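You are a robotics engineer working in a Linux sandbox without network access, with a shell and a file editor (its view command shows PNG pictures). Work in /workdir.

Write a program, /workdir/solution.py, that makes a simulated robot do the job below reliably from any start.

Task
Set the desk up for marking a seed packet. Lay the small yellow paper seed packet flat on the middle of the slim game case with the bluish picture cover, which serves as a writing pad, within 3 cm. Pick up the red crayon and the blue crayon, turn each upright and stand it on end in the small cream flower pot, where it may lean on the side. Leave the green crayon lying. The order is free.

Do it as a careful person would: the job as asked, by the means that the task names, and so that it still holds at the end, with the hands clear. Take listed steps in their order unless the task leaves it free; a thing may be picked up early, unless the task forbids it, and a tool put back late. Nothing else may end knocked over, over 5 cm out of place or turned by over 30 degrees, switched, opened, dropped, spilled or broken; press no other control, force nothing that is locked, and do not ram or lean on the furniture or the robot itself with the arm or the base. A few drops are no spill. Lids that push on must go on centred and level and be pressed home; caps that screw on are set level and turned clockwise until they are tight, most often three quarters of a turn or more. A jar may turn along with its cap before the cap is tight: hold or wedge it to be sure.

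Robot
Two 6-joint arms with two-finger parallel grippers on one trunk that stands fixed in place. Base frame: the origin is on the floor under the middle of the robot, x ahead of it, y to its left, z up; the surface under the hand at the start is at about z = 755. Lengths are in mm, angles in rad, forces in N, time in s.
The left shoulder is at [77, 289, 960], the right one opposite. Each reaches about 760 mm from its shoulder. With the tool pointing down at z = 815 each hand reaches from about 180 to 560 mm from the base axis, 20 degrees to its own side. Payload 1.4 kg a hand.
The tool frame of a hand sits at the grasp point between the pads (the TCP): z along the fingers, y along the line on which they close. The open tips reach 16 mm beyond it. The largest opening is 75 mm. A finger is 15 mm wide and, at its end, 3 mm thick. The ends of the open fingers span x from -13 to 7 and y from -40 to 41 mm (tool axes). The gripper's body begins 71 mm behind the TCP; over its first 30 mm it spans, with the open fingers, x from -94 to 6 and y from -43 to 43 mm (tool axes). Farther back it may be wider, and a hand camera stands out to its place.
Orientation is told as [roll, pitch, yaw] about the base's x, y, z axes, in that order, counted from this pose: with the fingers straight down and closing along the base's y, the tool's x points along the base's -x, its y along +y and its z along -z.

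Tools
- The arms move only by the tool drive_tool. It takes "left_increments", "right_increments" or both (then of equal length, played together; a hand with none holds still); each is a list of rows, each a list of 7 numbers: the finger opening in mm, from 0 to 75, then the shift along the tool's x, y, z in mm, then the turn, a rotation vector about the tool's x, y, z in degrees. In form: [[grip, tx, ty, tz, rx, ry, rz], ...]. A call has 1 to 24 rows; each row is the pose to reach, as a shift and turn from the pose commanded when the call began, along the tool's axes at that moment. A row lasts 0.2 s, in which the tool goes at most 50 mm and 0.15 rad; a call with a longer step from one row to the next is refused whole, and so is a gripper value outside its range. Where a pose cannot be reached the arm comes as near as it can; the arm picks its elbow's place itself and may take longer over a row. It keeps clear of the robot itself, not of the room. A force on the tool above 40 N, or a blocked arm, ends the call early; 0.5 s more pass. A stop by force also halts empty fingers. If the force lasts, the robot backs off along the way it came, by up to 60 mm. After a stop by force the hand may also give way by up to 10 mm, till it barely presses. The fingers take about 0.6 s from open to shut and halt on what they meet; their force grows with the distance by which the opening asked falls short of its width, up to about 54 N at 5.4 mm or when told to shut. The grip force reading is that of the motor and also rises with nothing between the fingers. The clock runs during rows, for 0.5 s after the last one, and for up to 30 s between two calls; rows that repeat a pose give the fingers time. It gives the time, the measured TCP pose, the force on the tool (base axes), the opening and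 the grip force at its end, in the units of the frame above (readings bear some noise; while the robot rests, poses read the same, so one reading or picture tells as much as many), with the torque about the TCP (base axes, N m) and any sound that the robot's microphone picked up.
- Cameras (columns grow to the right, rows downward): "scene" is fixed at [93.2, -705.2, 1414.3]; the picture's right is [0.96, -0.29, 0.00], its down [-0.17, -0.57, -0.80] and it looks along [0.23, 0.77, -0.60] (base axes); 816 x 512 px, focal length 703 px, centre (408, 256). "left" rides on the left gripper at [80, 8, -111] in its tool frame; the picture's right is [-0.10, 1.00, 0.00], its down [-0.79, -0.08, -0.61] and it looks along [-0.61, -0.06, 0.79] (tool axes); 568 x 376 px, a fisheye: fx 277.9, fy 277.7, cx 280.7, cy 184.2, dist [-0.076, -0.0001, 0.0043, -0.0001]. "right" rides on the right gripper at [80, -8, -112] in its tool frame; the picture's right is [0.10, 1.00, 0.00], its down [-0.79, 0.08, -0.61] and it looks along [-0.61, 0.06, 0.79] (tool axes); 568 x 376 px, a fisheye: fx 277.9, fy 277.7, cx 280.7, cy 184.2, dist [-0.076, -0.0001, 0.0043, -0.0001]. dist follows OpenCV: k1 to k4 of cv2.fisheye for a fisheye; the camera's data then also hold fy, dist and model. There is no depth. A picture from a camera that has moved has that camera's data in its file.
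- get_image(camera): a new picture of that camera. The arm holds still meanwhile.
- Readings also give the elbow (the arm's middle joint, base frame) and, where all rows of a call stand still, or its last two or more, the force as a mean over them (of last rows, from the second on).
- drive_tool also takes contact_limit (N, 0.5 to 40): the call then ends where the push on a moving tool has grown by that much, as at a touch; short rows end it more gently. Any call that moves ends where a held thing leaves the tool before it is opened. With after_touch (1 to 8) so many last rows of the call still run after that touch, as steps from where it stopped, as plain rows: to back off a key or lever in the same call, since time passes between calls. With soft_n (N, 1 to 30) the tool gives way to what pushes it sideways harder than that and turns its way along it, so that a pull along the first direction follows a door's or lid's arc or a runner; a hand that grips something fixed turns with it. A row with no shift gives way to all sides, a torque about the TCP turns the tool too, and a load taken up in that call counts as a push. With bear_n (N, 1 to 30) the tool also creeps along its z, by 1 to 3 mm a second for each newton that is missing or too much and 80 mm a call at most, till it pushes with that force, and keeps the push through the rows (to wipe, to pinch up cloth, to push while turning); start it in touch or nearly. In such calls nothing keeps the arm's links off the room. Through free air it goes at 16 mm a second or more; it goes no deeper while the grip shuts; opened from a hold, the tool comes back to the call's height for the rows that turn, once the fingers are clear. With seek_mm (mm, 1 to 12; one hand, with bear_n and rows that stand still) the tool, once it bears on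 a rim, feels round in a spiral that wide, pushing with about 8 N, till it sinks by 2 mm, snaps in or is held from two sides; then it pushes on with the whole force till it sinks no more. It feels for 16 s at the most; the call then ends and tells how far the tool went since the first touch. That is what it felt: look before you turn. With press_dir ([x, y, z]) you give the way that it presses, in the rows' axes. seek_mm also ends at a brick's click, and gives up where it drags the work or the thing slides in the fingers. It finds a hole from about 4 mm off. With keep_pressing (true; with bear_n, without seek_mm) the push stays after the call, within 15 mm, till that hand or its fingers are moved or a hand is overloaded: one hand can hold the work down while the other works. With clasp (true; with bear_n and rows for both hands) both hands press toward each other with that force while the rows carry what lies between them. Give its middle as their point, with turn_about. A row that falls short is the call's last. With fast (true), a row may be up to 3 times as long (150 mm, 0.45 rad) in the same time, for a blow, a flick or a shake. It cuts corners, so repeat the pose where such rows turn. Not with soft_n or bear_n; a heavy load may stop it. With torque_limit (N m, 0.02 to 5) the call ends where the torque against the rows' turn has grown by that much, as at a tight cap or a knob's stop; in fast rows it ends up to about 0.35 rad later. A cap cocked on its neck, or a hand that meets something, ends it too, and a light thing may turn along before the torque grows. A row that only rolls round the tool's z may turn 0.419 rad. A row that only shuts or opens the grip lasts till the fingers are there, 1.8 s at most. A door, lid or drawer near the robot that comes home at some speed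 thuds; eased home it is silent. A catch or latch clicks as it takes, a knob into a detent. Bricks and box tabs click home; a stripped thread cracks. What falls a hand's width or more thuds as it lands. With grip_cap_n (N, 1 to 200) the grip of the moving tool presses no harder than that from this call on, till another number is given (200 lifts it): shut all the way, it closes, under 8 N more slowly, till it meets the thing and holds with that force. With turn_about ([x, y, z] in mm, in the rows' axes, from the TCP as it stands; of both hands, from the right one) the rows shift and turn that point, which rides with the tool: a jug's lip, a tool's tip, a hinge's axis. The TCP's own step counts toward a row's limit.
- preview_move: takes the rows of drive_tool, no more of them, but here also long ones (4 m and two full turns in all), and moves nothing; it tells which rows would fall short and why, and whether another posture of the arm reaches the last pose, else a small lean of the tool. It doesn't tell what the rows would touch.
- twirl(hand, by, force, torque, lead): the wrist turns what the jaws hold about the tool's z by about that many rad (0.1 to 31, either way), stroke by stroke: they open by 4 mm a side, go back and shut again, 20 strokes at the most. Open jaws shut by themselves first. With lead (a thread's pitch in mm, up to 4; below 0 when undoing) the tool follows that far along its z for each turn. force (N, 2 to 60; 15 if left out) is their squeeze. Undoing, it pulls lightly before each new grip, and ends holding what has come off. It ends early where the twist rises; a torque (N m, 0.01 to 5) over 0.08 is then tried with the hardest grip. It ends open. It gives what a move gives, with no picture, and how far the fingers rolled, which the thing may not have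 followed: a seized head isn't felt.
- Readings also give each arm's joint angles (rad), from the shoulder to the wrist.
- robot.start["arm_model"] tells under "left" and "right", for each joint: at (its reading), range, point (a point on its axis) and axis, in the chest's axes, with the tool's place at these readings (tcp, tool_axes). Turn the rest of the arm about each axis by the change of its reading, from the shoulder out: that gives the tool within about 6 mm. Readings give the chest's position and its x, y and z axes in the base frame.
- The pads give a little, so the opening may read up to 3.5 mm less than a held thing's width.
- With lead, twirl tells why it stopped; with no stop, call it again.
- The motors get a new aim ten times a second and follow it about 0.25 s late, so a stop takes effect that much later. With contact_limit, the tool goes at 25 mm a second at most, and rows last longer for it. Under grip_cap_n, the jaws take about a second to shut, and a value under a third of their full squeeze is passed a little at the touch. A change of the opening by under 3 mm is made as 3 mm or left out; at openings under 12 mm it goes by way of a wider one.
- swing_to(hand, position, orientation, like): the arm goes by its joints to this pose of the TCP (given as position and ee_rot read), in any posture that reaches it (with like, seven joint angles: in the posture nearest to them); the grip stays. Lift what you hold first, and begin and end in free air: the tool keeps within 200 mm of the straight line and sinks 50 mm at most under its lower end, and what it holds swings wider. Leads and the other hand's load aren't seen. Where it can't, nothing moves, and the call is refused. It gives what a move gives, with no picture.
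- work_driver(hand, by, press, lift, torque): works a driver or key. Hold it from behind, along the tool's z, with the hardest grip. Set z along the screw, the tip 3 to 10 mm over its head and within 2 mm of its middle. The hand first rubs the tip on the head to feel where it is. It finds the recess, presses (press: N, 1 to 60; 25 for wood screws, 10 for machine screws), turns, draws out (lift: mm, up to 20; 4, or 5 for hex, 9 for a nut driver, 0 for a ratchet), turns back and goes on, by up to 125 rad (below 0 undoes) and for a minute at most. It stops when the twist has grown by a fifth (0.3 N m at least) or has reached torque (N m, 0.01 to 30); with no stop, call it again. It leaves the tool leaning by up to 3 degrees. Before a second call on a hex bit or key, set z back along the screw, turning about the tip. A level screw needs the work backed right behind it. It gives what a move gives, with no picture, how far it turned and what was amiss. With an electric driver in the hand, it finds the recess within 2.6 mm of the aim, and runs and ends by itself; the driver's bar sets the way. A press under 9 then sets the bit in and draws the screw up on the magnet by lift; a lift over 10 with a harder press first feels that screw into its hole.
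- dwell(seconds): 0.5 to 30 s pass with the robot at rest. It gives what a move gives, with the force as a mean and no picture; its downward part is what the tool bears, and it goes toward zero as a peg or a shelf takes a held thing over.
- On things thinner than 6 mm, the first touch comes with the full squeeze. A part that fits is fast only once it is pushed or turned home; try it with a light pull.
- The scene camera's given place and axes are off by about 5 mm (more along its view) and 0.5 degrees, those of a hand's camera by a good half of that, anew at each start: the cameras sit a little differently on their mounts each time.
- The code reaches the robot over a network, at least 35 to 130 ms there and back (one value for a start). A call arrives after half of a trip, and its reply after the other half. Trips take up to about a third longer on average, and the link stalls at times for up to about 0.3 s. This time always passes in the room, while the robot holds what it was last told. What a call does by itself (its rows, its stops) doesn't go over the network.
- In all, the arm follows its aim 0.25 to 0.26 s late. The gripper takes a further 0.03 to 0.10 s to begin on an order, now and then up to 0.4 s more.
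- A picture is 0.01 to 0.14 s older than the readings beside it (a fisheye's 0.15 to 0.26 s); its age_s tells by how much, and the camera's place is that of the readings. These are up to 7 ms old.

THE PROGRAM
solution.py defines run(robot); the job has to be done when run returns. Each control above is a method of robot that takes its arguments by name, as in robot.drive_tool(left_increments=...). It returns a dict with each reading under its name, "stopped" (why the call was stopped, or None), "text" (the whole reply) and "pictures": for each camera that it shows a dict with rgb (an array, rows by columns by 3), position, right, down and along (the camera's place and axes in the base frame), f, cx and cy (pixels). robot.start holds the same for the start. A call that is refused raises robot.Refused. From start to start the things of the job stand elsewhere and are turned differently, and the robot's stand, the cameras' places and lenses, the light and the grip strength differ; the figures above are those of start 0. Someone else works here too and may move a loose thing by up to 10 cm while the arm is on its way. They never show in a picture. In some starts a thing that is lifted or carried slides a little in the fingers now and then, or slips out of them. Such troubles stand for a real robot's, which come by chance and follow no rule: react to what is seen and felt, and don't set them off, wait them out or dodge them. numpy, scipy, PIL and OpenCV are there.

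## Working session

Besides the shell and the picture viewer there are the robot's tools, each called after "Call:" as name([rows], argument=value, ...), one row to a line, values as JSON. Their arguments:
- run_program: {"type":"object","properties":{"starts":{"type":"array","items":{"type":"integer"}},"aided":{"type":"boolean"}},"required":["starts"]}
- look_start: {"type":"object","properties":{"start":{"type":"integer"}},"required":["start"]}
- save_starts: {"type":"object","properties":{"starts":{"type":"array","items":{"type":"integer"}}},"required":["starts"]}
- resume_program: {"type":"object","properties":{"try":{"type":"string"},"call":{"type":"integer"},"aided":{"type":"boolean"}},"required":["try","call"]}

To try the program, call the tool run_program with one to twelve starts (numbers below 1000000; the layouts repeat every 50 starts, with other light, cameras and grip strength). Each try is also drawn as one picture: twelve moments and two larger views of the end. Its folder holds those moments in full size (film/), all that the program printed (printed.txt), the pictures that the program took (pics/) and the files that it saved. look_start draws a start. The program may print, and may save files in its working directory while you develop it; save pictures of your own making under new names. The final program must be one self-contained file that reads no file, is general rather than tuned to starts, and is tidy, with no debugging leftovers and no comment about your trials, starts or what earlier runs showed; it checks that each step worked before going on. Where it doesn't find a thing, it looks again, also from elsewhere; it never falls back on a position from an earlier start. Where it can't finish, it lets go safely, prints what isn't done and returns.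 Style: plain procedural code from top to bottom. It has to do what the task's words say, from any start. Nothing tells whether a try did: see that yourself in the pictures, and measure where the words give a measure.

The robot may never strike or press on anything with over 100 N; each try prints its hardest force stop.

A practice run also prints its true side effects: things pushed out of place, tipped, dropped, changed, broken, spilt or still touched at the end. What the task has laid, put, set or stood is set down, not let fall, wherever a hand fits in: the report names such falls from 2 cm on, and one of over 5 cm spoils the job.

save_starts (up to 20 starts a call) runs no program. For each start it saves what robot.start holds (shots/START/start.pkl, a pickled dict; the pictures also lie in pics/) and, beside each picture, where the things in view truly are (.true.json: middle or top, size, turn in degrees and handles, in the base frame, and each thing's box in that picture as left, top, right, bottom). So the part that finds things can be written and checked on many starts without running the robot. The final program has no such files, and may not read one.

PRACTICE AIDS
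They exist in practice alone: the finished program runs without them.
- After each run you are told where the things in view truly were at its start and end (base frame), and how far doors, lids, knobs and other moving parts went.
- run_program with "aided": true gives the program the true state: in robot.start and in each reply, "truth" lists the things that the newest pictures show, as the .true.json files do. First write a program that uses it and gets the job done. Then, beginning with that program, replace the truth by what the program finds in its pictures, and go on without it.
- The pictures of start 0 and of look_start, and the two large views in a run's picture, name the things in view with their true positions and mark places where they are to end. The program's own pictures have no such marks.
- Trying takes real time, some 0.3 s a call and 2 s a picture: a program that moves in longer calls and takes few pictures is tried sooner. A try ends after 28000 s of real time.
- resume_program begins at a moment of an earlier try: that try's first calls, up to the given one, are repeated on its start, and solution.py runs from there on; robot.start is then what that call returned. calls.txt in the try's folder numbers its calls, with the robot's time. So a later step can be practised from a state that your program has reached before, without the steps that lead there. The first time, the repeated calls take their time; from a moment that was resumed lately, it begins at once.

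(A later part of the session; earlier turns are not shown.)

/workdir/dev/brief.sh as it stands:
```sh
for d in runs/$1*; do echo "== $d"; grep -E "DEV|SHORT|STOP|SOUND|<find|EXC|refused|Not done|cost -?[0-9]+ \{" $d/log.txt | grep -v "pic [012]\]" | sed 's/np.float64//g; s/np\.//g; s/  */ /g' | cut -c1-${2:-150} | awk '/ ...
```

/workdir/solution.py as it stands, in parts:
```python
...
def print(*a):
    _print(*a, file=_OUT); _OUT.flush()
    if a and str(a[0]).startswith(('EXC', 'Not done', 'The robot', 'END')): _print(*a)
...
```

Call:
run_program(starts=[92,94,96,98,99], aided=true)

```text
start 92: the program ran to its end; ended at 130 s after 94 calls; force stops 0; side effects: none; picture: runs/026_start92/film.png
truly, at the start (base frame, mm): seed packet middle [373.0, -101.0, 757.0], turned 167.0 degrees; game case middle [548.0, 5.0, 762.0], turned 84.0 degrees; crayon middle [268.0, 27.0, 759.0], turned 43.0 degrees; old pot top [447.0, 184.0, 759.0], turned -21.0 degrees; crayon middle [352.0, 4.0, 759.0], turned -85.0 degrees; blank photo card middle [300.0, -270.0, 755.0], turned -90.0 degrees; crayon middle [323.0, 180.0, 759.0], turned 180.0 degrees; flower pot middle [447.0, 184.0, 787.0], turned -21.0 degrees; blank photo card middle [300.0, -360.0, 755.0], turned -90.0 degrees; photo printer power button middle [610.0, -265.0, 822.0], slid to -0.0 (shut 0.0, open 2.0); small sponge middle [240.0, 370.0, 771.0]; photo printer middle [595.0, -350.0, 787.0], turned -90.0 degrees; printer ribbon lid middle [674.0, -350.0, 831.0], turned to -0.0 degrees (shut 0.0, open 100.0); photo printer print button middle [610.0, -435.0, 822.0], slid to -0.0 (shut 0.0, open 2.0); used ribbon cartridge middle [672.0, -350.0, 810.0], turned -90.0 degrees
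truly, at the end (base frame, mm): seed packet middle [373.0, -101.0, 757.0], turned 167.0 degrees; game case middle [552.0, 1.0, 762.0], turned 83.0 degrees; crayon middle [456.0, 203.0, 795.0], turned 61.0 degrees; old pot top [447.0, 184.0, 759.0], turned -21.0 degrees; crayon middle [447.0, 164.0, 794.0], turned -90.0 degrees; small sponge middle [240.0, 370.0, 771.0]; blank photo card middle [300.0, -360.0, 755.0], turned -90.0 degrees; blank photo card middle [300.0, -270.0, 755.0], turned -90.0 degrees; expired card middle [300.0, -610.0, 755.0], turned -90.0 degrees; expired card middle [300.0, -700.0, 755.0], turned -82.0 degrees; crayon middle [323.0, 180.0, 759.0], turned 180.0 degrees; flower pot middle [447.0, 184.0, 787.0], turned -21.0 degrees; photo printer print button middle [610.0, -435.0, 822.0], slid to -0.0 (shut 0.0, open 2.0); expired card middle [300.0, -790.0, 755.0], turned -74.0 degrees; desk lamp middle [561.0, 630.0, 983.0], turned -90.0 degrees
truly, parts that move: photo printer power button slides from 0 (shut) to 2 (open) mm: -0 at the start, -0 to -0 on the way, -0 at the end; printer ribbon lid turns from 0 (shut) to 100 (open) degrees: -0 at the start, -0 to -0 on the way, -0 at the end; photo printer print button slides from 0 (shut) to 2 (open) mm: -0 at the start, -0 to -0 on the way, -0 at the end; desk lamp switch slides from 0 (shut) to 2 (open) mm: -0 at the start, -0 to -0 on the way, -0 at the end
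END {'red': 2, 'blue': 2, 'packet': 0} failed 0 cpu 10

start 94: the program ran to its end; ended at 176 s after 118 calls; force stops 0; side effects: none; picture: runs/026_start94/film.png
truly, at the start (base frame, mm): seed packet middle [303.0, -171.0, 757.0], turned 168.0 degrees; game case middle [578.0, -98.0, 762.0], turned -6.0 degrees; crayon middle [381.0, -69.0, 759.0], turned 93.0 degrees; old pot top [438.0, 74.0, 759.0], turned 37.0 degrees; crayon middle [323.0, 81.0, 759.0], turned -99.0 degrees; crayon middle [273.0, 180.0, 759.0], turned 180.0 degrees; flower pot middle [438.0, 74.0, 787.0], turned 37.0 degrees; blank photo card middle [250.0, -270.0, 755.0], turned -90.0 degrees; blank photo card middle [250.0, -360.0, 755.0], turned -90.0 degrees; photo printer power button middle [560.0, -265.0, 822.0], slid to -0.0 (shut 0.0, open 2.0); small sponge middle [190.0, 370.0, 771.0]; photo printer middle [545.0, -350.0, 787.0], turned -90.0 degrees; photo printer print button middle [560.0, -435.0, 822.0], slid to -0.0 (shut 0.0, open 2.0); printer ribbon lid middle [624.0, -350.0, 831.0], turned to -0.0 degrees (shut 0.0, open 100.0); used ribbon cartridge middle [622.0, -350.0, 810.0], turned -90.0 degrees
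truly, at the end (base frame, mm): seed packet middle [303.0, -171.0, 757.0], turned 168.0 degrees; game case middle [582.0, -93.0, 762.0], turned -7.0 degrees; crayon middle [460.0, 75.0, 795.0], turned -3.0 degrees; old pot top [438.0, 74.0, 759.0], turned 37.0 degrees; crayon middle [434.0, 54.0, 794.0], turned -103.0 degrees; small sponge middle [190.0, 370.0, 771.0]; blank photo card middle [250.0, -360.0, 755.0], turned -90.0 degrees; blank photo card middle [250.0, -270.0, 755.0], turned -90.0 degrees; expired card middle [250.0, -610.0, 755.0], turned -90.0 degrees; expired card middle [250.0, -700.0, 755.0], turned -82.0 degrees; crayon middle [273.0, 180.0, 759.0], turned 180.0 degrees; photo printer print button middle [560.0, -435.0, 822.0], slid to -0.0 (shut 0.0, open 2.0); desk lamp middle [511.0, 630.0, 983.0], turned -90.0 degrees; photo printer power button middle [560.0, -265.0, 822.0], slid to -0.0 (shut 0.0, open 2.0); photo printer middle [545.0, -350.0, 787.0], turned -90.0 degrees; printer ribbon lid middle [624.0, -350.0, 831.0], turned to -0.0 degrees (shut 0.0, open 100.0)
truly, parts that move: photo printer power button slides from 0 (shut) to 2 (open) mm: -0 at the start, -0 to -0 on the way, -0 at the end; photo printer print button slides from 0 (shut) to 2 (open) mm: -0 at the start, -0 to -0 on the way, -0 at the end; printer ribbon lid turns from 0 (shut) to 100 (open) degrees: -0 at the start, -0 to -0 on the way, -0 at the end; desk lamp switch slides from 0 (shut) to 2 (open) mm: -0 at the start, -0 to -0 on the way, -0 at the end
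END {'red': 3, 'blue': 2, 'packet': 0} failed 0 cpu 14

start 96: the program ran to its end; ended at 147 s after 106 calls; force stops 0; side effects: none; picture: runs/026_start96/film.png
truly, at the start (base frame, mm): seed packet middle [312.0, -102.0, 757.0], turned 109.0 degrees; game case middle [609.0, -146.0, 762.0], turned -8.0 degrees; crayon middle [242.0, 29.0, 759.0], turned 99.0 degrees; old pot top [506.0, 80.0, 759.0], turned -124.0 degrees; crayon middle [396.0, 42.0, 759.0], turned -179.0 degrees; crayon middle [373.0, 180.0, 759.0], turned 180.0 degrees; blank photo card middle [350.0, -270.0, 755.0], turned -90.0 degrees; flower pot middle [506.0, 80.0, 787.0], turned -124.0 degrees; blank photo card middle [350.0, -360.0, 755.0], turned -90.0 degrees; small sponge middle [290.0, 370.0, 771.0]; photo printer power button middle [660.0, -265.0, 822.0], slid to -0.0 (shut 0.0, open 2.0); photo printer middle [645.0, -350.0, 787.0], turned -90.0 degrees; photo printer print button middle [660.0, -435.0, 822.0], slid to -0.0 (shut 0.0, open 2.0); printer ribbon lid middle [724.0, -350.0, 831.0], turned to -0.0 degrees (shut 0.0, open 100.0); used ribbon cartridge middle [722.0, -350.0, 810.0], turned -90.0 degrees
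truly, at the end (base frame, mm): seed packet middle [312.0, -102.0, 757.0], turned 109.0 degrees; game case middle [616.0, -144.0, 762.0], turned -8.0 degrees; crayon middle [524.0, 99.0, 796.0], turned 46.0 degrees; old pot top [507.0, 81.0, 759.0], turned -124.0 degrees; crayon middle [509.0, 62.0, 794.0], turned -89.0 degrees; small sponge middle [290.0, 370.0, 771.0]; blank photo card middle [350.0, -360.0, 755.0], turned -90.0 degrees; blank photo card middle [350.0, -270.0, 755.0], turned -90.0 degrees; expired card middle [350.0, -610.0, 755.0], turned -90.0 degrees; expired card middle [350.0, -700.0, 755.0], turned -82.0 degrees; crayon middle [373.0, 180.0, 759.0], turned 180.0 degrees; expired card middle [350.0, -790.0, 755.0], turned -74.0 degrees
truly, parts that move: photo printer power button slides from 0 (shut) to 2 (open) mm: -0 at the start, -0 to -0 on the way, -0 at the end; photo printer print button slides from 0 (shut) to 2 (open) mm: -0 at the start, -0 to -0 on the way, -0 at the end; printer ribbon lid turns from 0 (shut) to 100 (open) degrees: -0 at the start, -0 to -0 on the way, -0 at the end
END {'red': 3, 'blue': 2, 'packet': 0} failed 1 cpu 13

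start 98: the program ran to its end; ended at 130 s after 95 calls; force stops 0; side effects: none; picture: runs/026_start98/film.png
truly, at the start (base frame, mm): seed packet middle [280.0, -119.0, 757.0], turned -70.0 degrees; game case middle [519.0, -80.0, 762.0], turned 175.0 degrees; crayon middle [309.0, 155.0, 759.0], turned -83.0 degrees; old pot top [629.0, 104.0, 759.0], turned -168.0 degrees; crayon middle [362.0, 70.0, 759.0], turned 68.0 degrees; crayon middle [372.0, 230.0, 759.0], turned -180.0 degrees; blank photo card middle [350.0, -220.0, 755.0], turned -90.0 degrees; blank photo card middle [350.0, -310.0, 755.0], turned -90.0 degrees; small sponge middle [290.0, 420.0, 771.0]; flower pot middle [629.0, 104.0, 787.0], turned -168.0 degrees; photo printer power button middle [660.0, -215.0, 822.0], slid to -0.0 (shut 0.0, open 2.0)
truly, at the end (base frame, mm): seed packet middle [280.0, -119.0, 757.0], turned -70.0 degrees; game case middle [520.0, -78.0, 762.0], turned 175.0 degrees; crayon middle [652.0, 111.0, 796.0], turned 14.0 degrees; old pot top [628.0, 105.0, 759.0], turned -168.0 degrees; crayon middle [641.0, 86.0, 795.0], turned -65.0 degrees; small sponge middle [290.0, 420.0, 771.0]; expired card middle [350.0, -560.0, 755.0], turned -90.0 degrees; blank photo card middle [350.0, -310.0, 755.0], turned -90.0 degrees; expired card middle [350.0, -650.0, 755.0], turned -82.0 degrees; crayon middle [372.0, 230.0, 759.0], turned -180.0 degrees; blank photo card middle [350.0, -220.0, 755.0], turned -90.0 degrees; expired card middle [350.0, -740.0, 755.0], turned -74.0 degrees
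truly, parts that move: photo printer power button slides from 0 (shut) to 2 (open) mm: -0 at the start, -0 to -0 on the way, -0 at the end; printer ribbon lid turns from 0 (shut) to 100 (open) degrees: -0 at the start, -0 to -0 on the way, -0 at the end; photo printer print button slides from 0 (shut) to 2 (open) mm: -0 at the start, -0 to -0 on the way, -0 at the end
END {'red': 2, 'blue': 2, 'packet': 0} failed 0 cpu 9

start 99: the program ran to its end; ended at 175 s after 117 calls; force stops 0; side effects: none; picture: runs/026_start99/film.png
truly, at the start (base frame, mm): seed packet middle [376.0, -60.0, 757.0], turned 50.0 degrees; game case middle [574.0, -109.0, 762.0], turned -9.0 degrees; crayon middle [285.0, -5.0, 759.0], turned 41.0 degrees; old pot top [605.0, 45.0, 759.0], turned -122.0 degrees; crayon middle [391.0, 59.0, 759.0], turned -18.0 degrees; crayon middle [373.0, 180.0, 759.0], turned 180.0 degrees; blank photo card middle [350.0, -270.0, 755.0], turned -90.0 degrees; blank photo card middle [350.0, -360.0, 755.0], turned -90.0 degrees; small sponge middle [290.0, 370.0, 771.0]; flower pot middle [605.0, 45.0, 787.0], turned -122.0 degrees; photo printer power button middle [660.0, -265.0, 822.0], slid to -0.0 (shut 0.0, open 2.0); photo printer middle [645.0, -350.0, 787.0], turned -90.0 degrees; photo printer print button middle [660.0, -435.0, 822.0], slid to -0.0 (shut 0.0, open 2.0); printer ribbon lid middle [724.0, -350.0, 831.0], turned to -0.0 degrees (shut 0.0, open 100.0); used ribbon cartridge middle [722.0, -350.0, 810.0], turned -90.0 degrees
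truly, at the end (base frame, mm): seed packet middle [376.0, -60.0, 757.0], turned 50.0 degrees; game case middle [578.0, -105.0, 762.0], turned -10.0 degrees; crayon middle [626.0, 41.0, 795.0], turned -17.0 degrees; old pot top [604.0, 45.0, 759.0], turned -124.0 degrees; crayon middle [607.0, 25.0, 794.0], turned -79.0 degrees; small sponge middle [290.0, 370.0, 771.0]; blank photo card middle [350.0, -360.0, 755.0], turned -90.0 degrees; expired card middle [350.0, -610.0, 755.0], turned -90.0 degrees; blank photo card middle [350.0, -270.0, 755.0], turned -90.0 degrees; expired card middle [350.0, -700.0, 755.0], turned -82.0 degrees; crayon middle [373.0, 180.0, 759.0], turned 180.0 degrees; expired card middle [350.0, -790.0, 755.0], turned -74.0 degrees
truly, parts that move: photo printer power button slides from 0 (shut) to 2 (open) mm: -0 at the start, -0 to -0 on the way, -0 at the end; photo printer print button slides from 0 (shut) to 2 (open) mm: -0 at the start, -0 to -0 on the way, -0 at the end; printer ribbon lid turns from 0 (shut) to 100 (open) degrees: -0 at the start, -0 to -0 on the way, -0 at the end
END {'red': 1, 'blue': 3, 'packet': 0} failed 0 cpu 14
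```

```bash
cd /workdir; sh dev/brief.sh 026 110 | grep -E "==|inject|result" | cut -c1-100; cat src/*.py > solution.py; python3 -m py_compile solution.py && echo compiled; wc -l solution.py; awk 'length>120{print "long", FNR}' solution.py; grep -n -i -E "truth|DEV|open\(|pickle|imwrite|debug|start [0-9]|trial" solution.py; python3 - <<'EOF'
import ast, re
src = open('/workdir/solution.py').read(); t = ast.parse(src)
names = [n.name for n in t.body if isinstance(n, ast.FunctionDef)]
for n in t.body:
    if isinstance(n, ast.Assign):
        for tg in n.targets:
            names += [x.id for x in ast.walk(tg) if isinstance(x, ast.Name)]
for n in names:
    if len(re.findall(r'\b' + n + r'\b', src)) < 2: print('unused', n)
for f in t.body:
    if isinstance(f, ast.FunctionDef):
        st = {x.id for x in ast.walk(f) if isinstance(x, ast.Name) and isinstance(x.ctx, ast.Store)} | {a.arg for a in f.args.args}
        ld = {x.id for x in ast.walk(f) if isinstance(x, ast.Name) and isinstance(x.ctx, ast.Load)}
        if st - ld - {'_'}: print(f.name, st - ld - {'_'})
EOF
grep -n -B3 -E "^# ------" solution.py | head -40; cp solution.py final_b.py; rm -rf src_b; cp -r src src_b
```

```text
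== runs/026_start92
DEV inject drop red outside -12
DEV result red ok 2
DEV inject drop blue outside -24
DEV result blue ok 2
== runs/026_start94
DEV inject drop red outside -9
DEV result red ok 3
DEV inject drop blue outside -19
DEV result blue ok 2
== runs/026_start96
DEV inject drop red outside -41
DEV result red ok 3
DEV result blue ok 2
== runs/026_start98
DEV inject drop red outside -20
DEV result red ok 2
DEV inject drop blue outside -11
DEV result blue ok 2
== runs/026_start99
DEV result red ok 1
DEV inject drop blue outside -25
DEV result blue ok 3
compiled
1314 solution.py
unused run
49-STEEP, SLANTED = (-20, -5), (10, 25, 40)
50-
51-
52:# ---------------------------------------------------------------- geometry
--
127-                      grid([76, 108], [-20, 20], [-107, -141]), grid([20, 50], [-12, 12], [-118])])
128-
129-
130:# ---------------------------------------------------------------- the arms
--
190-    return joints.clip(low + 0.02, high - 0.02), room
191-
192-
193:# ---------------------------------------------------------------- the estimate
--
334-    return set(used)
335-
336-
337:# ---------------------------------------------------------------- seeing
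--
664-    expected = ~grown(~silhouette(view, name, thing_pose(world, name)), 4) & ~view["hidden"]
665-    return name not in view["seen"] and view["masks"]["wood"][expected].sum() > 30 + 0.06 * expected.sum()
666-
667:# ---------------------------------------------------------------- planning
--
903-        ways.append((steps @ (1 + 60 * shortfall(gaps, 32) + falls / 6)[1:], way[1:]))
904-    return min(ways, key=lambda way: way[0])[1]
905-
906:# ---------------------------------------------------------------- moving and looking
--
1053-        if true_tool(world, side)[2, 3] < height - 12:
1054-            move(robot, world, side, goal, pace=14.0, rest=1)
1055-
1056:# ---------------------------------------------------------------- the job
```

```bash
cd /workdir; for f in src/c_plan.py src/d_move.py src/e_task.py; do (echo; cat $f) > /tmp/x && cp /tmp/x $f; done; cat src/*.py > solution.py; python3 -m py_compile solution.py && grep -n -B3 -E "^# ------" solution.py | tail -15; cp solution.py final_b.py; rm -rf src_b; cp -r src src_b; md5sum solution.py
```

```text
--
665-    return name not in view["seen"] and view["masks"]["wood"][expected].sum() > 30 + 0.06 * expected.sum()
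666-
667-
668:# ---------------------------------------------------------------- planning
--
905-    return min(ways, key=lambda way: way[0])[1]
906-
907-
908:# ---------------------------------------------------------------- moving and looking
--
1056-            move(robot, world, side, goal, pace=14.0, rest=1)
1057-
1058-
1059:# ---------------------------------------------------------------- the job
6b3f73b951187f80074e20eebaf2d7fd  solution.py
```

Call:
run_program(starts=[148,143,101,105,110,114,119,123,127,132,136,140])

```text
start 148: the program ran to its end; ended at 121 s after 86 calls; force stops 0; side effects: none; picture: runs/027_start148/film.png
truly, at the start (base frame, mm): seed packet middle [280.0, -119.0, 757.0], turned -70.0 degrees; game case middle [519.0, -80.0, 762.0], turned 175.0 degrees; crayon middle [309.0, 155.0, 759.0], turned -83.0 degrees; old pot top [629.0, 104.0, 759.0], turned -168.0 degrees; crayon middle [362.0, 70.0, 759.0], turned 68.0 degrees; crayon middle [372.0, 230.0, 759.0], turned -180.0 degrees; blank photo card middle [350.0, -220.0, 755.0], turned -90.0 degrees; flower pot middle [629.0, 104.0, 787.0], turned -168.0 degrees; small sponge middle [290.0, 420.0, 771.0]; blank photo card middle [350.0, -310.0, 755.0], turned -90.0 degrees
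truly, at the end (base frame, mm): seed packet middle [521.0, -80.0, 771.0], turned -76.0 degrees; game case middle [519.0, -80.0, 762.0], turned 175.0 degrees; crayon middle [652.0, 97.0, 796.0], turned -30.0 degrees; old pot top [629.0, 104.0, 759.0], turned -168.0 degrees; crayon middle [647.0, 113.0, 794.0], turned 23.0 degrees; small sponge middle [290.0, 420.0, 771.0]; expired card middle [350.0, -560.0, 755.0], turned -90.0 degrees; blank photo card middle [350.0, -310.0, 755.0], turned -90.0 degrees; crayon middle [372.0, 230.0, 759.0], turned -180.0 degrees; expired card middle [350.0, -650.0, 755.0], turned -82.0 degrees; blank photo card middle [350.0, -220.0, 755.0], turned -90.0 degrees; expired card middle [350.0, -740.0, 755.0], turned -74.0 degrees
truly, parts that move: photo printer power button slides from 0 (shut) to 2 (open) mm: -0 at the start, -0 to -0 on the way, -0 at the end; printer ribbon lid turns from 0 (shut) to 100 (open) degrees: -0 at the start, -0 to -0 on the way, -0 at the end; photo printer print button slides from 0 (shut) to 2 (open) mm: -0 at the start, -0 to -0 on the way, -0 at the end

start 143: the program ran to its end; ended at 158 s after 106 calls; force stops 0; side effects: none; picture: runs/027_start143/film.png
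truly, at the start (base frame, mm): seed packet middle [222.0, -79.0, 757.0], turned -159.0 degrees; game case middle [548.0, -78.0, 762.0], turned 164.0 degrees; crayon middle [201.0, 78.0, 759.0], turned -179.0 degrees; old pot top [484.0, 115.0, 759.0], turned -164.0 degrees; crayon middle [199.0, 123.0, 759.0], turned -9.0 degrees; blank photo card middle [250.0, -220.0, 755.0], turned -90.0 degrees; crayon middle [273.0, 230.0, 759.0], turned 180.0 degrees; flower pot middle [484.0, 115.0, 787.0], turned -164.0 degrees; blank photo card middle [250.0, -310.0, 755.0], turned -90.0 degrees; photo printer power button middle [560.0, -215.0, 822.0], slid to -0.0 (shut 0.0, open 2.0); small sponge middle [190.0, 420.0, 771.0]; photo printer middle [545.0, -300.0, 787.0], turned -90.0 degrees; printer ribbon lid middle [624.0, -300.0, 831.0], turned to -0.0 degrees (shut 0.0, open 100.0); photo printer print button middle [560.0, -385.0, 822.0], slid to -0.0 (shut 0.0, open 2.0); used ribbon cartridge middle [622.0, -300.0, 810.0], turned -90.0 degrees
truly, at the end (base frame, mm): seed packet middle [547.0, -86.0, 771.0], turned -46.0 degrees; game case middle [546.0, -86.0, 762.0], turned 164.0 degrees; crayon middle [501.0, 100.0, 795.0], turned -45.0 degrees; old pot top [484.0, 115.0, 759.0], turned -164.0 degrees; crayon middle [506.0, 127.0, 796.0], turned 37.0 degrees; small sponge middle [190.0, 420.0, 771.0]; expired card middle [250.0, -560.0, 755.0], turned -90.0 degrees; blank photo card middle [250.0, -310.0, 755.0], turned -90.0 degrees; crayon middle [273.0, 230.0, 759.0], turned 180.0 degrees; expired card middle [250.0, -650.0, 755.0], turned -82.0 degrees; blank photo card middle [250.0, -220.0, 755.0], turned -90.0 degrees; photo printer print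 button middle [560.0, -385.0, 822.0], slid to -0.0 (shut 0.0, open 2.0); expired card middle [250.0, -740.0, 755.0], turned -74.0 degrees; shredder middle [580.0, -660.0, 875.0], turned -90.0 degrees; desk lamp middle [511.0, 680.0, 983.0], turned -90.0 degrees; photo printer power button middle [560.0, -215.0, 822.0], slid to -0.0 (shut 0.0, open 2.0)
truly, parts that move: photo printer power button slides from 0 (shut) to 2 (open) mm: -0 at the start, -0 to -0 on the way, -0 at the end; printer ribbon lid turns from 0 (shut) to 100 (open) degrees: -0 at the start, -0 to -0 on the way, -0 at the end; photo printer print button slides from 0 (shut) to 2 (open) mm: -0 at the start, -0 to -0 on the way, -0 at the end; shredder bin slides from 0 (shut) to 120 (open) mm: 0 at the start, 0 to 0 on the way, 0 at the end

start 101: the program ran to its end; ended at 166 s after 119 calls; force stops 0; side effects: none; picture: runs/027_start101/film.png
truly, at the start (base frame, mm): seed packet middle [317.0, -80.0, 757.0], turned -102.0 degrees; game case middle [570.0, -130.0, 762.0], turned 180.0 degrees; crayon middle [253.0, -23.0, 759.0], turned 94.0 degrees; old pot top [614.0, -5.0, 759.0], turned 180.0 degrees; crayon middle [406.0, 133.0, 759.0], turned 31.0 degrees; crayon middle [373.0, 180.0, 759.0], turned 180.0 degrees; blank photo card middle [350.0, -270.0, 755.0], turned -90.0 degrees; small sponge middle [290.0, 370.0, 771.0]; blank photo card middle [350.0, -360.0, 755.0], turned -90.0 degrees; flower pot middle [614.0, -5.0, 787.0], turned 180.0 degrees; photo printer power button middle [660.0, -265.0, 822.0], slid to -0.0 (shut 0.0, open 2.0)
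truly, at the end (base frame, mm): seed packet middle [571.0, -131.0, 771.0], turned -151.0 degrees; game case middle [570.0, -130.0, 762.0], turned 180.0 degrees; crayon middle [623.0, -32.0, 796.0], turned -87.0 degrees; old pot top [619.0, -8.0, 759.0], turned 177.0 degrees; crayon middle [641.0, -10.0, 795.0], turned -8.0 degrees; small sponge middle [290.0, 370.0, 771.0]; blank photo card middle [350.0, -360.0, 755.0], turned -90.0 degrees; blank photo card middle [350.0, -270.0, 755.0], turned -90.0 degrees; expired card middle [350.0, -610.0, 755.0], turned -90.0 degrees; expired card middle [350.0, -700.0, 755.0], turned -82.0 degrees; expired card middle [350.0, -790.0, 755.0], turned -74.0 degrees
truly, parts that move: photo printer power button slides from 0 (shut) to 2 (open) mm: -0 at the start, -0 to -0 on the way, -0 at the end; printer ribbon lid turns from 0 (shut) to 100 (open) degrees: -0 at the start, -0 to -0 on the way, -0 at the end; photo printer print button slides from 0 (shut) to 2 (open) mm: -0 at the start, -0 to -0 on the way, -0 at the end

start 105: the program ran to its end; ended at 130 s after 92 calls; force stops 0; side effects: none; picture: runs/027_start105/film.png
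truly, at the start (base frame, mm): seed packet middle [420.0, -209.0, 757.0], turned -2.0 degrees; game case middle [562.0, -22.0, 762.0], turned 83.0 degrees; crayon middle [412.0, -65.0, 759.0], turned -78.0 degrees; old pot top [450.0, 220.0, 759.0], turned 175.0 degrees; crayon middle [303.0, 127.0, 759.0], turned 74.0 degrees; expired card middle [300.0, -560.0, 755.0], turned -90.0 degrees; crayon middle [323.0, 230.0, 759.0], turned 180.0 degrees; blank photo card middle [300.0, -310.0, 755.0], turned -90.0 degrees; flower pot middle [450.0, 220.0, 787.0], turned 175.0 degrees; expired card middle [300.0, -650.0, 755.0], turned -82.0 degrees; blank photo card middle [300.0, -220.0, 755.0], turned -90.0 degrees; small sponge middle [240.0, 420.0, 771.0]; expired card middle [300.0, -740.0, 755.0], turned -74.0 degrees; photo printer print button middle [610.0, -385.0, 822.0], slid to -0.0 (shut 0.0, open 2.0); shredder switch middle [580.0, -728.0, 1002.0], slid to 0.0 (shut 0.0, open 14.0); shredder middle [630.0, -660.0, 875.0], turned -90.0 degrees
truly, at the end (base frame, mm): seed packet middle [575.0, -27.0, 771.0], turned 30.0 degrees; game case middle [570.0, -28.0, 762.0], turned 83.0 degrees; crayon middle [464.0, 238.0, 795.0], turned 44.0 degrees; old pot top [449.0, 220.0, 759.0], turned 177.0 degrees; crayon middle [470.0, 209.0, 795.0], turned -29.0 degrees; small sponge middle [240.0, 420.0, 771.0]; expired card middle [300.0, -560.0, 755.0], turned -90.0 degrees; blank photo card middle [300.0, -310.0, 755.0], turned -90.0 degrees; expired card middle [300.0, -650.0, 755.0], turned -82.0 degrees; crayon middle [323.0, 230.0, 759.0], turned 180.0 degrees; blank photo card middle [300.0, -220.0, 755.0], turned -90.0 degrees; flower pot middle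 [449.0, 220.0, 787.0], turned 177.0 degrees; expired card middle [300.0, -740.0, 755.0], turned -74.0 degrees; photo printer print button middle [610.0, -385.0, 822.0], slid to -0.0 (shut 0.0, open 2.0); shredder switch middle [580.0, -728.0, 1002.0], slid to 0.0 (shut 0.0, open 14.0)
truly, parts that move: photo printer print button slides from 0 (shut) to 2 (open) mm: -0 at the start, -0 to -0 on the way, -0 at the end; shredder switch slides from 0 (shut) to 14 (open) mm: 0 at the start, 0 to 0 on the way, 0 at the end; photo printer power button slides from 0 (shut) to 2 (open) mm: -0 at the start, -0 to -0 on the way, -0 at the end; printer ribbon lid turns from 0 (shut) to 100 (open) degrees: -0 at the start, -0 to -0 on the way, -0 at the end; desk lamp switch slides from 0 (shut) to 2 (open) mm: -0 at the start, -0 to -0 on the way, -0 at the end

start 110: the program ran to its end; ended at 178 s after 126 calls; force stops 0; side effects: none; picture: runs/027_start110/film.png
truly, at the start (base frame, mm): seed packet middle [411.0, -210.0, 757.0], turned -74.0 degrees; game case middle [561.0, -54.0, 762.0], turned 168.0 degrees; crayon middle [350.0, 72.0, 759.0], turned -2.0 degrees; old pot top [564.0, 150.0, 759.0], turned -145.0 degrees; crayon middle [297.0, 136.0, 759.0], turned 23.0 degrees; expired card middle [300.0, -560.0, 755.0], turned -90.0 degrees; crayon middle [323.0, 230.0, 759.0], turned 180.0 degrees; expired card middle [300.0, -650.0, 755.0], turned -82.0 degrees; blank photo card middle [300.0, -310.0, 755.0], turned -90.0 degrees; expired card middle [300.0, -740.0, 755.0], turned -74.0 degrees; flower pot middle [564.0, 150.0, 787.0], turned -145.0 degrees; photo printer print button middle [610.0, -385.0, 822.0], slid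 to -0.0 (shut 0.0, open 2.0); shredder switch middle [580.0, -728.0, 1002.0], slid to 0.0 (shut 0.0, open 14.0); shredder middle [630.0, -660.0, 875.0], turned -90.0 degrees; shredder bin middle [622.0, -660.0, 823.0], slid to 0.0 (shut 0.0, open 120.0); blank photo card middle [300.0, -220.0, 755.0], turned -90.0 degrees
truly, at the end (base frame, mm): seed packet middle [566.0, -49.0, 771.0], turned -135.0 degrees; game case middle [561.0, -49.0, 762.0], turned 168.0 degrees; crayon middle [571.0, 134.0, 793.0], turned -59.0 degrees; old pot top [564.0, 150.0, 759.0], turned -145.0 degrees; crayon middle [585.0, 159.0, 795.0], turned 30.0 degrees; small sponge middle [240.0, 420.0, 771.0]; blank photo card middle [300.0, -310.0, 755.0], turned -90.0 degrees; expired card middle [300.0, -560.0, 755.0], turned -90.0 degrees; blank photo card middle [300.0, -220.0, 755.0], turned -90.0 degrees; crayon middle [323.0, 230.0, 759.0], turned 180.0 degrees; expired card middle [300.0, -650.0, 755.0], turned -82.0 degrees; expired card middle [300.0, -740.0, 755.0], turned -74.0 degrees; photo printer print button middle [610.0, -385.0, 822.0], slid to -0.0 (shut 0.0, open 2.0)
truly, parts that move: photo printer print button slides from 0 (shut) to 2 (open) mm: -0 at the start, -0 to -0 on the way, -0 at the end; shredder switch slides from 0 (shut) to 14 (open) mm: 0 at the start, 0 to 0 on the way, 0 at the end; shredder bin slides from 0 (shut) to 120 (open) mm: 0 at the start, 0 to 0 on the way, 0 at the end; photo printer power button slides from 0 (shut) to 2 (open) mm: -0 at the start, -0 to -0 on the way, -0 at the end; printer ribbon lid turns from 0 (shut) to 100 (open) degrees: -0 at the start, -0 to -0 on the way, -0 at the end
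The grasp on the seed packet didn't hold.
The seed packet left the fingers.

start 114: the program ran to its end; ended at 127 s after 92 calls; force stops 0; side effects: none; picture: runs/027_start114/film.png
truly, at the start (base frame, mm): seed packet middle [285.0, -200.0, 757.0], turned 81.0 degrees; game case middle [565.0, -129.0, 762.0], turned 92.0 degrees; crayon middle [350.0, -32.0, 759.0], turned 10.0 degrees; old pot top [517.0, 113.0, 759.0], turned -62.0 degrees; crayon middle [386.0, 42.0, 759.0], turned -83.0 degrees; crayon middle [323.0, 180.0, 759.0], turned 180.0 degrees; blank photo card middle [300.0, -270.0, 755.0], turned -90.0 degrees; blank photo card middle [300.0, -360.0, 755.0], turned -90.0 degrees; flower pot middle [517.0, 113.0, 787.0], turned -62.0 degrees; small sponge middle [240.0, 370.0, 771.0]; photo printer power button middle [610.0, -265.0, 822.0], slid to -0.0 (shut 0.0, open 2.0)
truly, at the end (base frame, mm): seed packet middle [569.0, -130.0, 771.0], turned 45.0 degrees; game case middle [565.0, -129.0, 762.0], turned 92.0 degrees; crayon middle [535.0, 128.0, 795.0], turned 28.0 degrees; old pot top [517.0, 113.0, 759.0], turned -62.0 degrees; crayon middle [519.0, 95.0, 794.0], turned -90.0 degrees; small sponge middle [240.0, 370.0, 771.0]; blank photo card middle [300.0, -360.0, 755.0], turned -90.0 degrees; expired card middle [300.0, -610.0, 755.0], turned -90.0 degrees; blank photo card middle [300.0, -270.0, 755.0], turned -90.0 degrees; crayon middle [323.0, 180.0, 759.0], turned 180.0 degrees; expired card middle [300.0, -700.0, 755.0], turned -82.0 degrees; photo printer print button middle [610.0, -435.0, 822.0], slid to -0.0 (shut 0.0, open 2.0); expired card middle [300.0, -790.0, 755.0], turned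 -74.0 degrees; desk lamp middle [561.0, 630.0, 983.0], turned -90.0 degrees
truly, parts that move: photo printer power button slides from 0 (shut) to 2 (open) mm: -0 at the start, -0 to -0 on the way, -0 at the end; photo printer print button slides from 0 (shut) to 2 (open) mm: -0 at the start, -0 to -0 on the way, -0 at the end; printer ribbon lid turns from 0 (shut) to 100 (open) degrees: -0 at the start, -0 to -0 on the way, -0 at the end

start 119: the program ran to its end; ended at 155 s after 109 calls; force stops 0; side effects: none; picture: runs/027_start119/film.png
truly, at the start (base frame, mm): seed packet middle [224.0, -45.0, 757.0], turned -164.0 degrees; game case middle [564.0, 32.0, 762.0], turned -44.0 degrees; crayon middle [359.0, -19.0, 759.0], turned 92.0 degrees; old pot top [294.0, 160.0, 759.0], turned -180.0 degrees; crayon middle [250.0, 70.0, 759.0], turned -161.0 degrees; flower pot middle [294.0, 160.0, 787.0], turned -180.0 degrees; crayon middle [273.0, 230.0, 759.0], turned 180.0 degrees; blank photo card middle [250.0, -220.0, 755.0], turned -90.0 degrees; photo printer power button middle [560.0, -215.0, 822.0], slid to -0.0 (shut 0.0, open 2.0); blank photo card middle [250.0, -310.0, 755.0], turned -90.0 degrees; small sponge middle [190.0, 420.0, 771.0]; photo printer middle [545.0, -300.0, 787.0], turned -90.0 degrees; printer ribbon lid middle [624.0, -300.0, 831.0], turned to -0.0 degrees (shut 0.0, open 100.0); used ribbon cartridge middle [622.0, -300.0, 810.0], turned -90.0 degrees; photo printer print button middle [560.0, -385.0, 822.0], slid to -0.0 (shut 0.0, open 2.0)
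truly, at the end (base frame, mm): seed packet middle [568.0, 30.0, 771.0], turned -90.0 degrees; game case middle [564.0, 32.0, 762.0], turned -44.0 degrees; crayon middle [286.0, 177.0, 794.0], turned 125.0 degrees; old pot top [294.0, 160.0, 759.0], turned -180.0 degrees; small sponge middle [190.0, 420.0, 771.0]; expired card middle [250.0, -560.0, 755.0], turned -90.0 degrees; blank photo card middle [250.0, -310.0, 755.0], turned -90.0 degrees; crayon middle [273.0, 230.0, 759.0], turned 180.0 degrees; expired card middle [250.0, -650.0, 755.0], turned -82.0 degrees; blank photo card middle [250.0, -220.0, 755.0], turned -90.0 degrees; flower pot middle [294.0, 160.0, 787.0], turned -180.0 degrees; photo printer print button middle [560.0, -385.0, 822.0], slid to -0.0 (shut 0.0, open 2.0); expired card middle [250.0, -740.0, 755.0], turned -74.0 degrees; shredder middle [580.0, -660.0, 875.0], turned -90.0 degrees; desk lamp middle [511.0, 680.0, 983.0], turned -90.0 degrees; photo printer power button middle [560.0, -215.0, 822.0], slid to -0.0 (shut 0.0, open 2.0)
truly, parts that move: photo printer power button slides from 0 (shut) to 2 (open) mm: -0 at the start, -0 to -0 on the way, -0 at the end; printer ribbon lid turns from 0 (shut) to 100 (open) degrees: -0 at the start, -0 to -0 on the way, -0 at the end; photo printer print button slides from 0 (shut) to 2 (open) mm: -0 at the start, -0 to -0 on the way, -0 at the end

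start 123: the program ran to its end; ended at 157 s after 117 calls; force stops 0; side effects: none; picture: runs/027_start123/film.png
truly, at the start (base frame, mm): seed packet middle [313.0, -80.0, 757.0], turned -64.0 degrees; game case middle [581.0, -79.0, 762.0], turned 92.0 degrees; crayon middle [389.0, -83.0, 759.0], turned 101.0 degrees; crayon middle [365.0, 279.0, 759.0], turned -136.0 degrees; crayon middle [373.0, 230.0, 759.0], turned 180.0 degrees; blank photo card middle [350.0, -220.0, 755.0], turned -90.0 degrees; blank photo card middle [350.0, -310.0, 755.0], turned -90.0 degrees; small sponge middle [290.0, 420.0, 771.0]; flower pot middle [568.0, 95.0, 787.0], turned 25.0 degrees; photo printer power button middle [660.0, -215.0, 822.0], slid to -0.0 (shut 0.0, open 2.0)
truly, at the end (base frame, mm): seed packet middle [590.0, -81.0, 771.0], turned -30.0 degrees; game case middle [582.0, -80.0, 762.0], turned 92.0 degrees; crayon middle [584.0, 115.0, 796.0], turned 57.0 degrees; old pot top [568.0, 96.0, 759.0], turned 27.0 degrees; crayon middle [580.0, 80.0, 794.0], turned -61.0 degrees; small sponge middle [290.0, 420.0, 771.0]; expired card middle [350.0, -560.0, 755.0], turned -90.0 degrees; blank photo card middle [350.0, -310.0, 755.0], turned -90.0 degrees; expired card middle [350.0, -650.0, 755.0], turned -82.0 degrees; blank photo card middle [350.0, -220.0, 755.0], turned -90.0 degrees; crayon middle [373.0, 230.0, 759.0], turned 180.0 degrees; expired card middle [350.0, -740.0, 755.0], turned -74.0 degrees
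truly, parts that move: photo printer power button slides from 0 (shut) to 2 (open) mm: -0 at the start, -0 to -0 on the way, -0 at the end; printer ribbon lid turns from 0 (shut) to 100 (open) degrees: -0 at the start, -0 to -0 on the way, -0 at the end; photo printer print button slides from 0 (shut) to 2 (open) mm: -0 at the start, -0 to -0 on the way, -0 at the end; desk lamp switch slides from 0 (shut) to 2 (open) mm: -0 at the start, -0 to -0 on the way, -0 at the end

start 127: the program ran to its end; ended at 157 s after 111 calls; force stops 0; side effects: none; picture: runs/027_start127/film.png
truly, at the start (base frame, mm): seed packet middle [380.0, -14.0, 757.0], turned -19.0 degrees; game case middle [575.0, -19.0, 762.0], turned 169.0 degrees; crayon middle [255.0, 100.0, 759.0], turned 49.0 degrees; old pot top [469.0, 160.0, 759.0], turned 178.0 degrees; crayon middle [313.0, 232.0, 759.0], turned -41.0 degrees; crayon middle [323.0, 280.0, 759.0], turned 180.0 degrees; expired card middle [300.0, -510.0, 755.0], turned -90.0 degrees; flower pot middle [469.0, 160.0, 787.0], turned 178.0 degrees; blank photo card middle [300.0, -260.0, 755.0], turned -90.0 degrees; expired card middle [300.0, -600.0, 755.0], turned -82.0 degrees; small sponge middle [240.0, 470.0, 771.0]; blank photo card middle [300.0, -170.0, 755.0], turned -90.0 degrees; expired card middle [300.0, -690.0, 755.0], turned -74.0 degrees; photo printer print button middle [610.0, -335.0, 822.0], slid to -0.0 (shut 0.0, open 2.0); shredder switch middle [580.0, -678.0, 1002.0], slid to 0.0 (shut 0.0, open 14.0); shredder middle [630.0, -610.0, 875.0], turned -90.0 degrees
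truly, at the end (base frame, mm): seed packet middle [578.0, -19.0, 771.0], turned 15.0 degrees; game case middle [576.0, -19.0, 762.0], turned 169.0 degrees; crayon middle [488.0, 171.0, 795.0], turned 29.0 degrees; old pot top [469.0, 160.0, 759.0], turned 178.0 degrees; crayon middle [473.0, 136.0, 795.0], turned -76.0 degrees; small sponge middle [240.0, 470.0, 771.0]; expired card middle [300.0, -510.0, 755.0], turned -90.0 degrees; crayon middle [323.0, 280.0, 759.0], turned 180.0 degrees; expired card middle [300.0, -600.0, 755.0], turned -82.0 degrees; blank photo card middle [300.0, -260.0, 755.0], turned -90.0 degrees; expired card middle [300.0, -690.0, 755.0], turned -74.0 degrees; blank photo card middle [300.0, -170.0, 755.0], turned -90.0 degrees; flower pot middle [469.0, 160.0, 787.0], turned 178.0 degrees; shredder switch middle [580.0, -678.0, 1002.0], slid to 0.0 (shut 0.0, open 14.0); photo printer print button middle [610.0, -335.0, 822.0], slid to -0.0 (shut 0.0, open 2.0); photos drawer middle [380.0, -570.0, 613.0], slid to 0.0 (shut 0.0, open 351.0)
truly, parts that move: photo printer print button slides from 0 (shut) to 2 (open) mm: -0 at the start, -0 to -0 on the way, -0 at the end; shredder switch slides from 0 (shut) to 14 (open) mm: 0 at the start, 0 to 0 on the way, 0 at the end; shredder bin slides from 0 (shut) to 120 (open) mm: 0 at the start, 0 to 0 on the way, 0 at the end; photo printer power button slides from 0 (shut) to 2 (open) mm: -0 at the start, -0 to -0 on the way, -0 at the end; printer ribbon lid turns from 0 (shut) to 100 (open) degrees: -0 at the start, -0 to -0 on the way, -0 at the end; photos drawer slides from 0 (shut) to 351 (open) mm: 0 at the start, 0 to 0 on the way, 0 at the end

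start 132: the program ran to its end; ended at 161 s after 114 calls; force stops 0; side effects: none; picture: runs/027_start132/film.png
truly, at the start (base frame, mm): seed packet middle [250.0, 10.0, 757.0], turned 108.0 degrees; game case middle [497.0, -79.0, 762.0], turned 167.0 degrees; crayon middle [234.0, 136.0, 759.0], turned -163.0 degrees; old pot top [445.0, 226.0, 759.0], turned 48.0 degrees; crayon middle [265.0, 185.0, 759.0], turned 174.0 degrees; crayon middle [322.0, 230.0, 759.0], turned -180.0 degrees; flower pot middle [445.0, 226.0, 787.0], turned 48.0 degrees; blank photo card middle [300.0, -220.0, 755.0], turned -90.0 degrees; small sponge middle [240.0, 420.0, 771.0]; blank photo card middle [300.0, -310.0, 755.0], turned -90.0 degrees; photo printer power button middle [610.0, -215.0, 822.0], slid to -0.0 (shut 0.0, open 2.0)
truly, at the end (base frame, mm): seed packet middle [496.0, -82.0, 771.0], turned 59.0 degrees; game case middle [497.0, -78.0, 762.0], turned 167.0 degrees; crayon middle [449.0, 204.0, 795.0], turned -79.0 degrees; old pot top [445.0, 226.0, 759.0], turned 48.0 degrees; crayon middle [464.0, 222.0, 794.0], turned -15.0 degrees; small sponge middle [240.0, 420.0, 771.0]; blank photo card middle [300.0, -310.0, 755.0], turned -90.0 degrees; expired card middle [300.0, -560.0, 755.0], turned -90.0 degrees; blank photo card middle [300.0, -220.0, 755.0], turned -90.0 degrees; expired card middle [300.0, -650.0, 755.0], turned -82.0 degrees; crayon middle [322.0, 230.0, 759.0], turned -180.0 degrees; flower pot middle [445.0, 226.0, 787.0], turned 48.0 degrees; expired card middle [300.0, -740.0, 755.0], turned -74.0 degrees; photo printer print button middle [610.0, -385.0, 822.0], slid to -0.0 (shut 0.0, open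 2.0); photos drawer middle [380.0, -620.0, 613.0], slid to 0.0 (shut 0.0, open 351.0)
truly, parts that move: photo printer power button slides from 0 (shut) to 2 (open) mm: -0 at the start, -0 to -0 on the way, -0 at the end; photo printer print button slides from 0 (shut) to 2 (open) mm: -0 at the start, -0 to -0 on the way, -0 at the end; photos drawer slides from 0 (shut) to 351 (open) mm: 0 at the start, 0 to 0 on the way, 0 at the end; printer ribbon lid turns from 0 (shut) to 100 (open) degrees: -0 at the start, -0 to -0 on the way, -0 at the end

start 136: the program ran to its end; ended at 153 s after 107 calls; force stops 0; side effects: none; picture: runs/027_start136/film.png
truly, at the start (base frame, mm): seed packet middle [294.0, -68.0, 757.0], turned -156.0 degrees; game case middle [560.0, -53.0, 762.0], turned -180.0 degrees; crayon middle [341.0, 45.0, 759.0], turned -139.0 degrees; old pot top [470.0, 122.0, 759.0], turned 62.0 degrees; crayon middle [249.0, 185.0, 759.0], turned 109.0 degrees; crayon middle [322.0, 230.0, 759.0], turned -180.0 degrees; flower pot middle [470.0, 122.0, 787.0], turned 62.0 degrees; blank photo card middle [300.0, -220.0, 755.0], turned -90.0 degrees; small sponge middle [240.0, 420.0, 771.0]; blank photo card middle [300.0, -310.0, 755.0], turned -90.0 degrees; photo printer power button middle [610.0, -215.0, 822.0], slid to -0.0 (shut 0.0, open 2.0)
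truly, at the end (base frame, mm): seed packet middle [565.0, -49.0, 771.0], turned 88.0 degrees; game case middle [569.0, -50.0, 762.0], turned -179.0 degrees; crayon middle [464.0, 102.0, 794.0], turned -104.0 degrees; old pot top [470.0, 122.0, 759.0], turned 62.0 degrees; crayon middle [490.0, 133.0, 795.0], turned 31.0 degrees; small sponge middle [240.0, 420.0, 771.0]; blank photo card middle [300.0, -310.0, 755.0], turned -90.0 degrees; expired card middle [300.0, -560.0, 755.0], turned -90.0 degrees; crayon middle [322.0, 230.0, 759.0], turned -180.0 degrees; blank photo card middle [300.0, -220.0, 755.0], turned -90.0 degrees; expired card middle [300.0, -650.0, 755.0], turned -82.0 degrees; expired card middle [300.0, -740.0, 755.0], turned -74.0 degrees; photo printer print button middle [610.0, -385.0, 822.0], slid to -0.0 (shut 0.0, open 2.0); flower pot middle [470.0, 122.0, 787.0], turned 62.0 degrees; photos drawer middle [380.0, -620.0, 613.0], slid to 0.0 (shut 0.0, open 351.0); shredder middle [630.0, -660.0, 875.0], turned -90.0 degrees
truly, parts that move: photo printer power button slides from 0 (shut) to 2 (open) mm: -0 at the start, -0 to -0 on the way, -0 at the end; photo printer print button slides from 0 (shut) to 2 (open) mm: -0 at the start, -0 to -0 on the way, -0 at the end; photos drawer slides from 0 (shut) to 351 (open) mm: 0 at the start, 0 to 0 on the way, 0 at the end; shredder switch slides from 0 (shut) to 14 (open) mm: 0 at the start, 0 to 0 on the way, 0 at the end; printer ribbon lid turns from 0 (shut) to 100 (open) degrees: -0 at the start, -0 to -0 on the way, -0 at the end

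start 140: the program ran to its end; ended at 165 s after 111 calls; force stops 0; side effects: none; picture: runs/027_start140/film.png
truly, at the start (base frame, mm): seed packet middle [254.0, -137.0, 757.0], turned -75.0 degrees; game case middle [608.0, -69.0, 762.0], turned -154.0 degrees; crayon middle [383.0, -38.0, 759.0], turned 87.0 degrees; old pot top [318.0, 97.0, 759.0], turned -99.0 degrees; crayon middle [426.0, 210.0, 759.0], turned 35.0 degrees; flower pot middle [318.0, 97.0, 787.0], turned -99.0 degrees; crayon middle [323.0, 230.0, 759.0], turned 180.0 degrees; blank photo card middle [300.0, -220.0, 755.0], turned -90.0 degrees; blank photo card middle [300.0, -310.0, 755.0], turned -90.0 degrees; small sponge middle [240.0, 420.0, 771.0]; photo printer power button middle [610.0, -215.0, 822.0], slid to -0.0 (shut 0.0, open 2.0); photo printer middle [595.0, -300.0, 787.0], turned -90.0 degrees; printer ribbon lid middle [674.0, -300.0, 831.0], turned to -0.0 degrees (shut 0.0, open 100.0); photo printer print button middle [610.0, -385.0, 822.0], slid to -0.0 (shut 0.0, open 2.0); used ribbon cartridge middle [672.0, -300.0, 810.0], turned -90.0 degrees
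truly, at the end (base frame, mm): seed packet middle [610.0, -62.0, 771.0], turned -150.0 degrees; game case middle [608.0, -65.0, 762.0], turned -154.0 degrees; crayon middle [333.0, 113.0, 795.0], turned 45.0 degrees; old pot top [318.0, 97.0, 759.0], turned -99.0 degrees; crayon middle [316.0, 74.0, 795.0], turned -88.0 degrees; small sponge middle [240.0, 420.0, 771.0]; expired card middle [300.0, -560.0, 755.0], turned -90.0 degrees; blank photo card middle [300.0, -310.0, 755.0], turned -90.0 degrees; expired card middle [300.0, -650.0, 755.0], turned -82.0 degrees; blank photo card middle [300.0, -220.0, 755.0], turned -90.0 degrees; crayon middle [323.0, 230.0, 759.0], turned 180.0 degrees; expired card middle [300.0, -740.0, 755.0], turned -74.0 degrees; flower pot middle [318.0, 97.0, 787.0], turned -99.0 degrees; photos drawer middle [380.0, -620.0, 613.0], slid to 0.0 (shut 0.0, open 351.0)
truly, parts that move: photo printer power button slides from 0 (shut) to 2 (open) mm: -0 at the start, -0 to -0 on the way, -0 at the end; printer ribbon lid turns from 0 (shut) to 100 (open) degrees: -0 at the start, -0 to -0 on the way, -0 at the end; photo printer print button slides from 0 (shut) to 2 (open) mm: -0 at the start, -0 to -0 on the way, -0 at the end; desk lamp switch slides from 0 (shut) to 2 (open) mm: -0 at the start, -0 to -0 on the way, -0 at the end; photos drawer slides from 0 (shut) to 351 (open) mm: 0 at the start, 0 to 0 on the way, 0 at the end
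```

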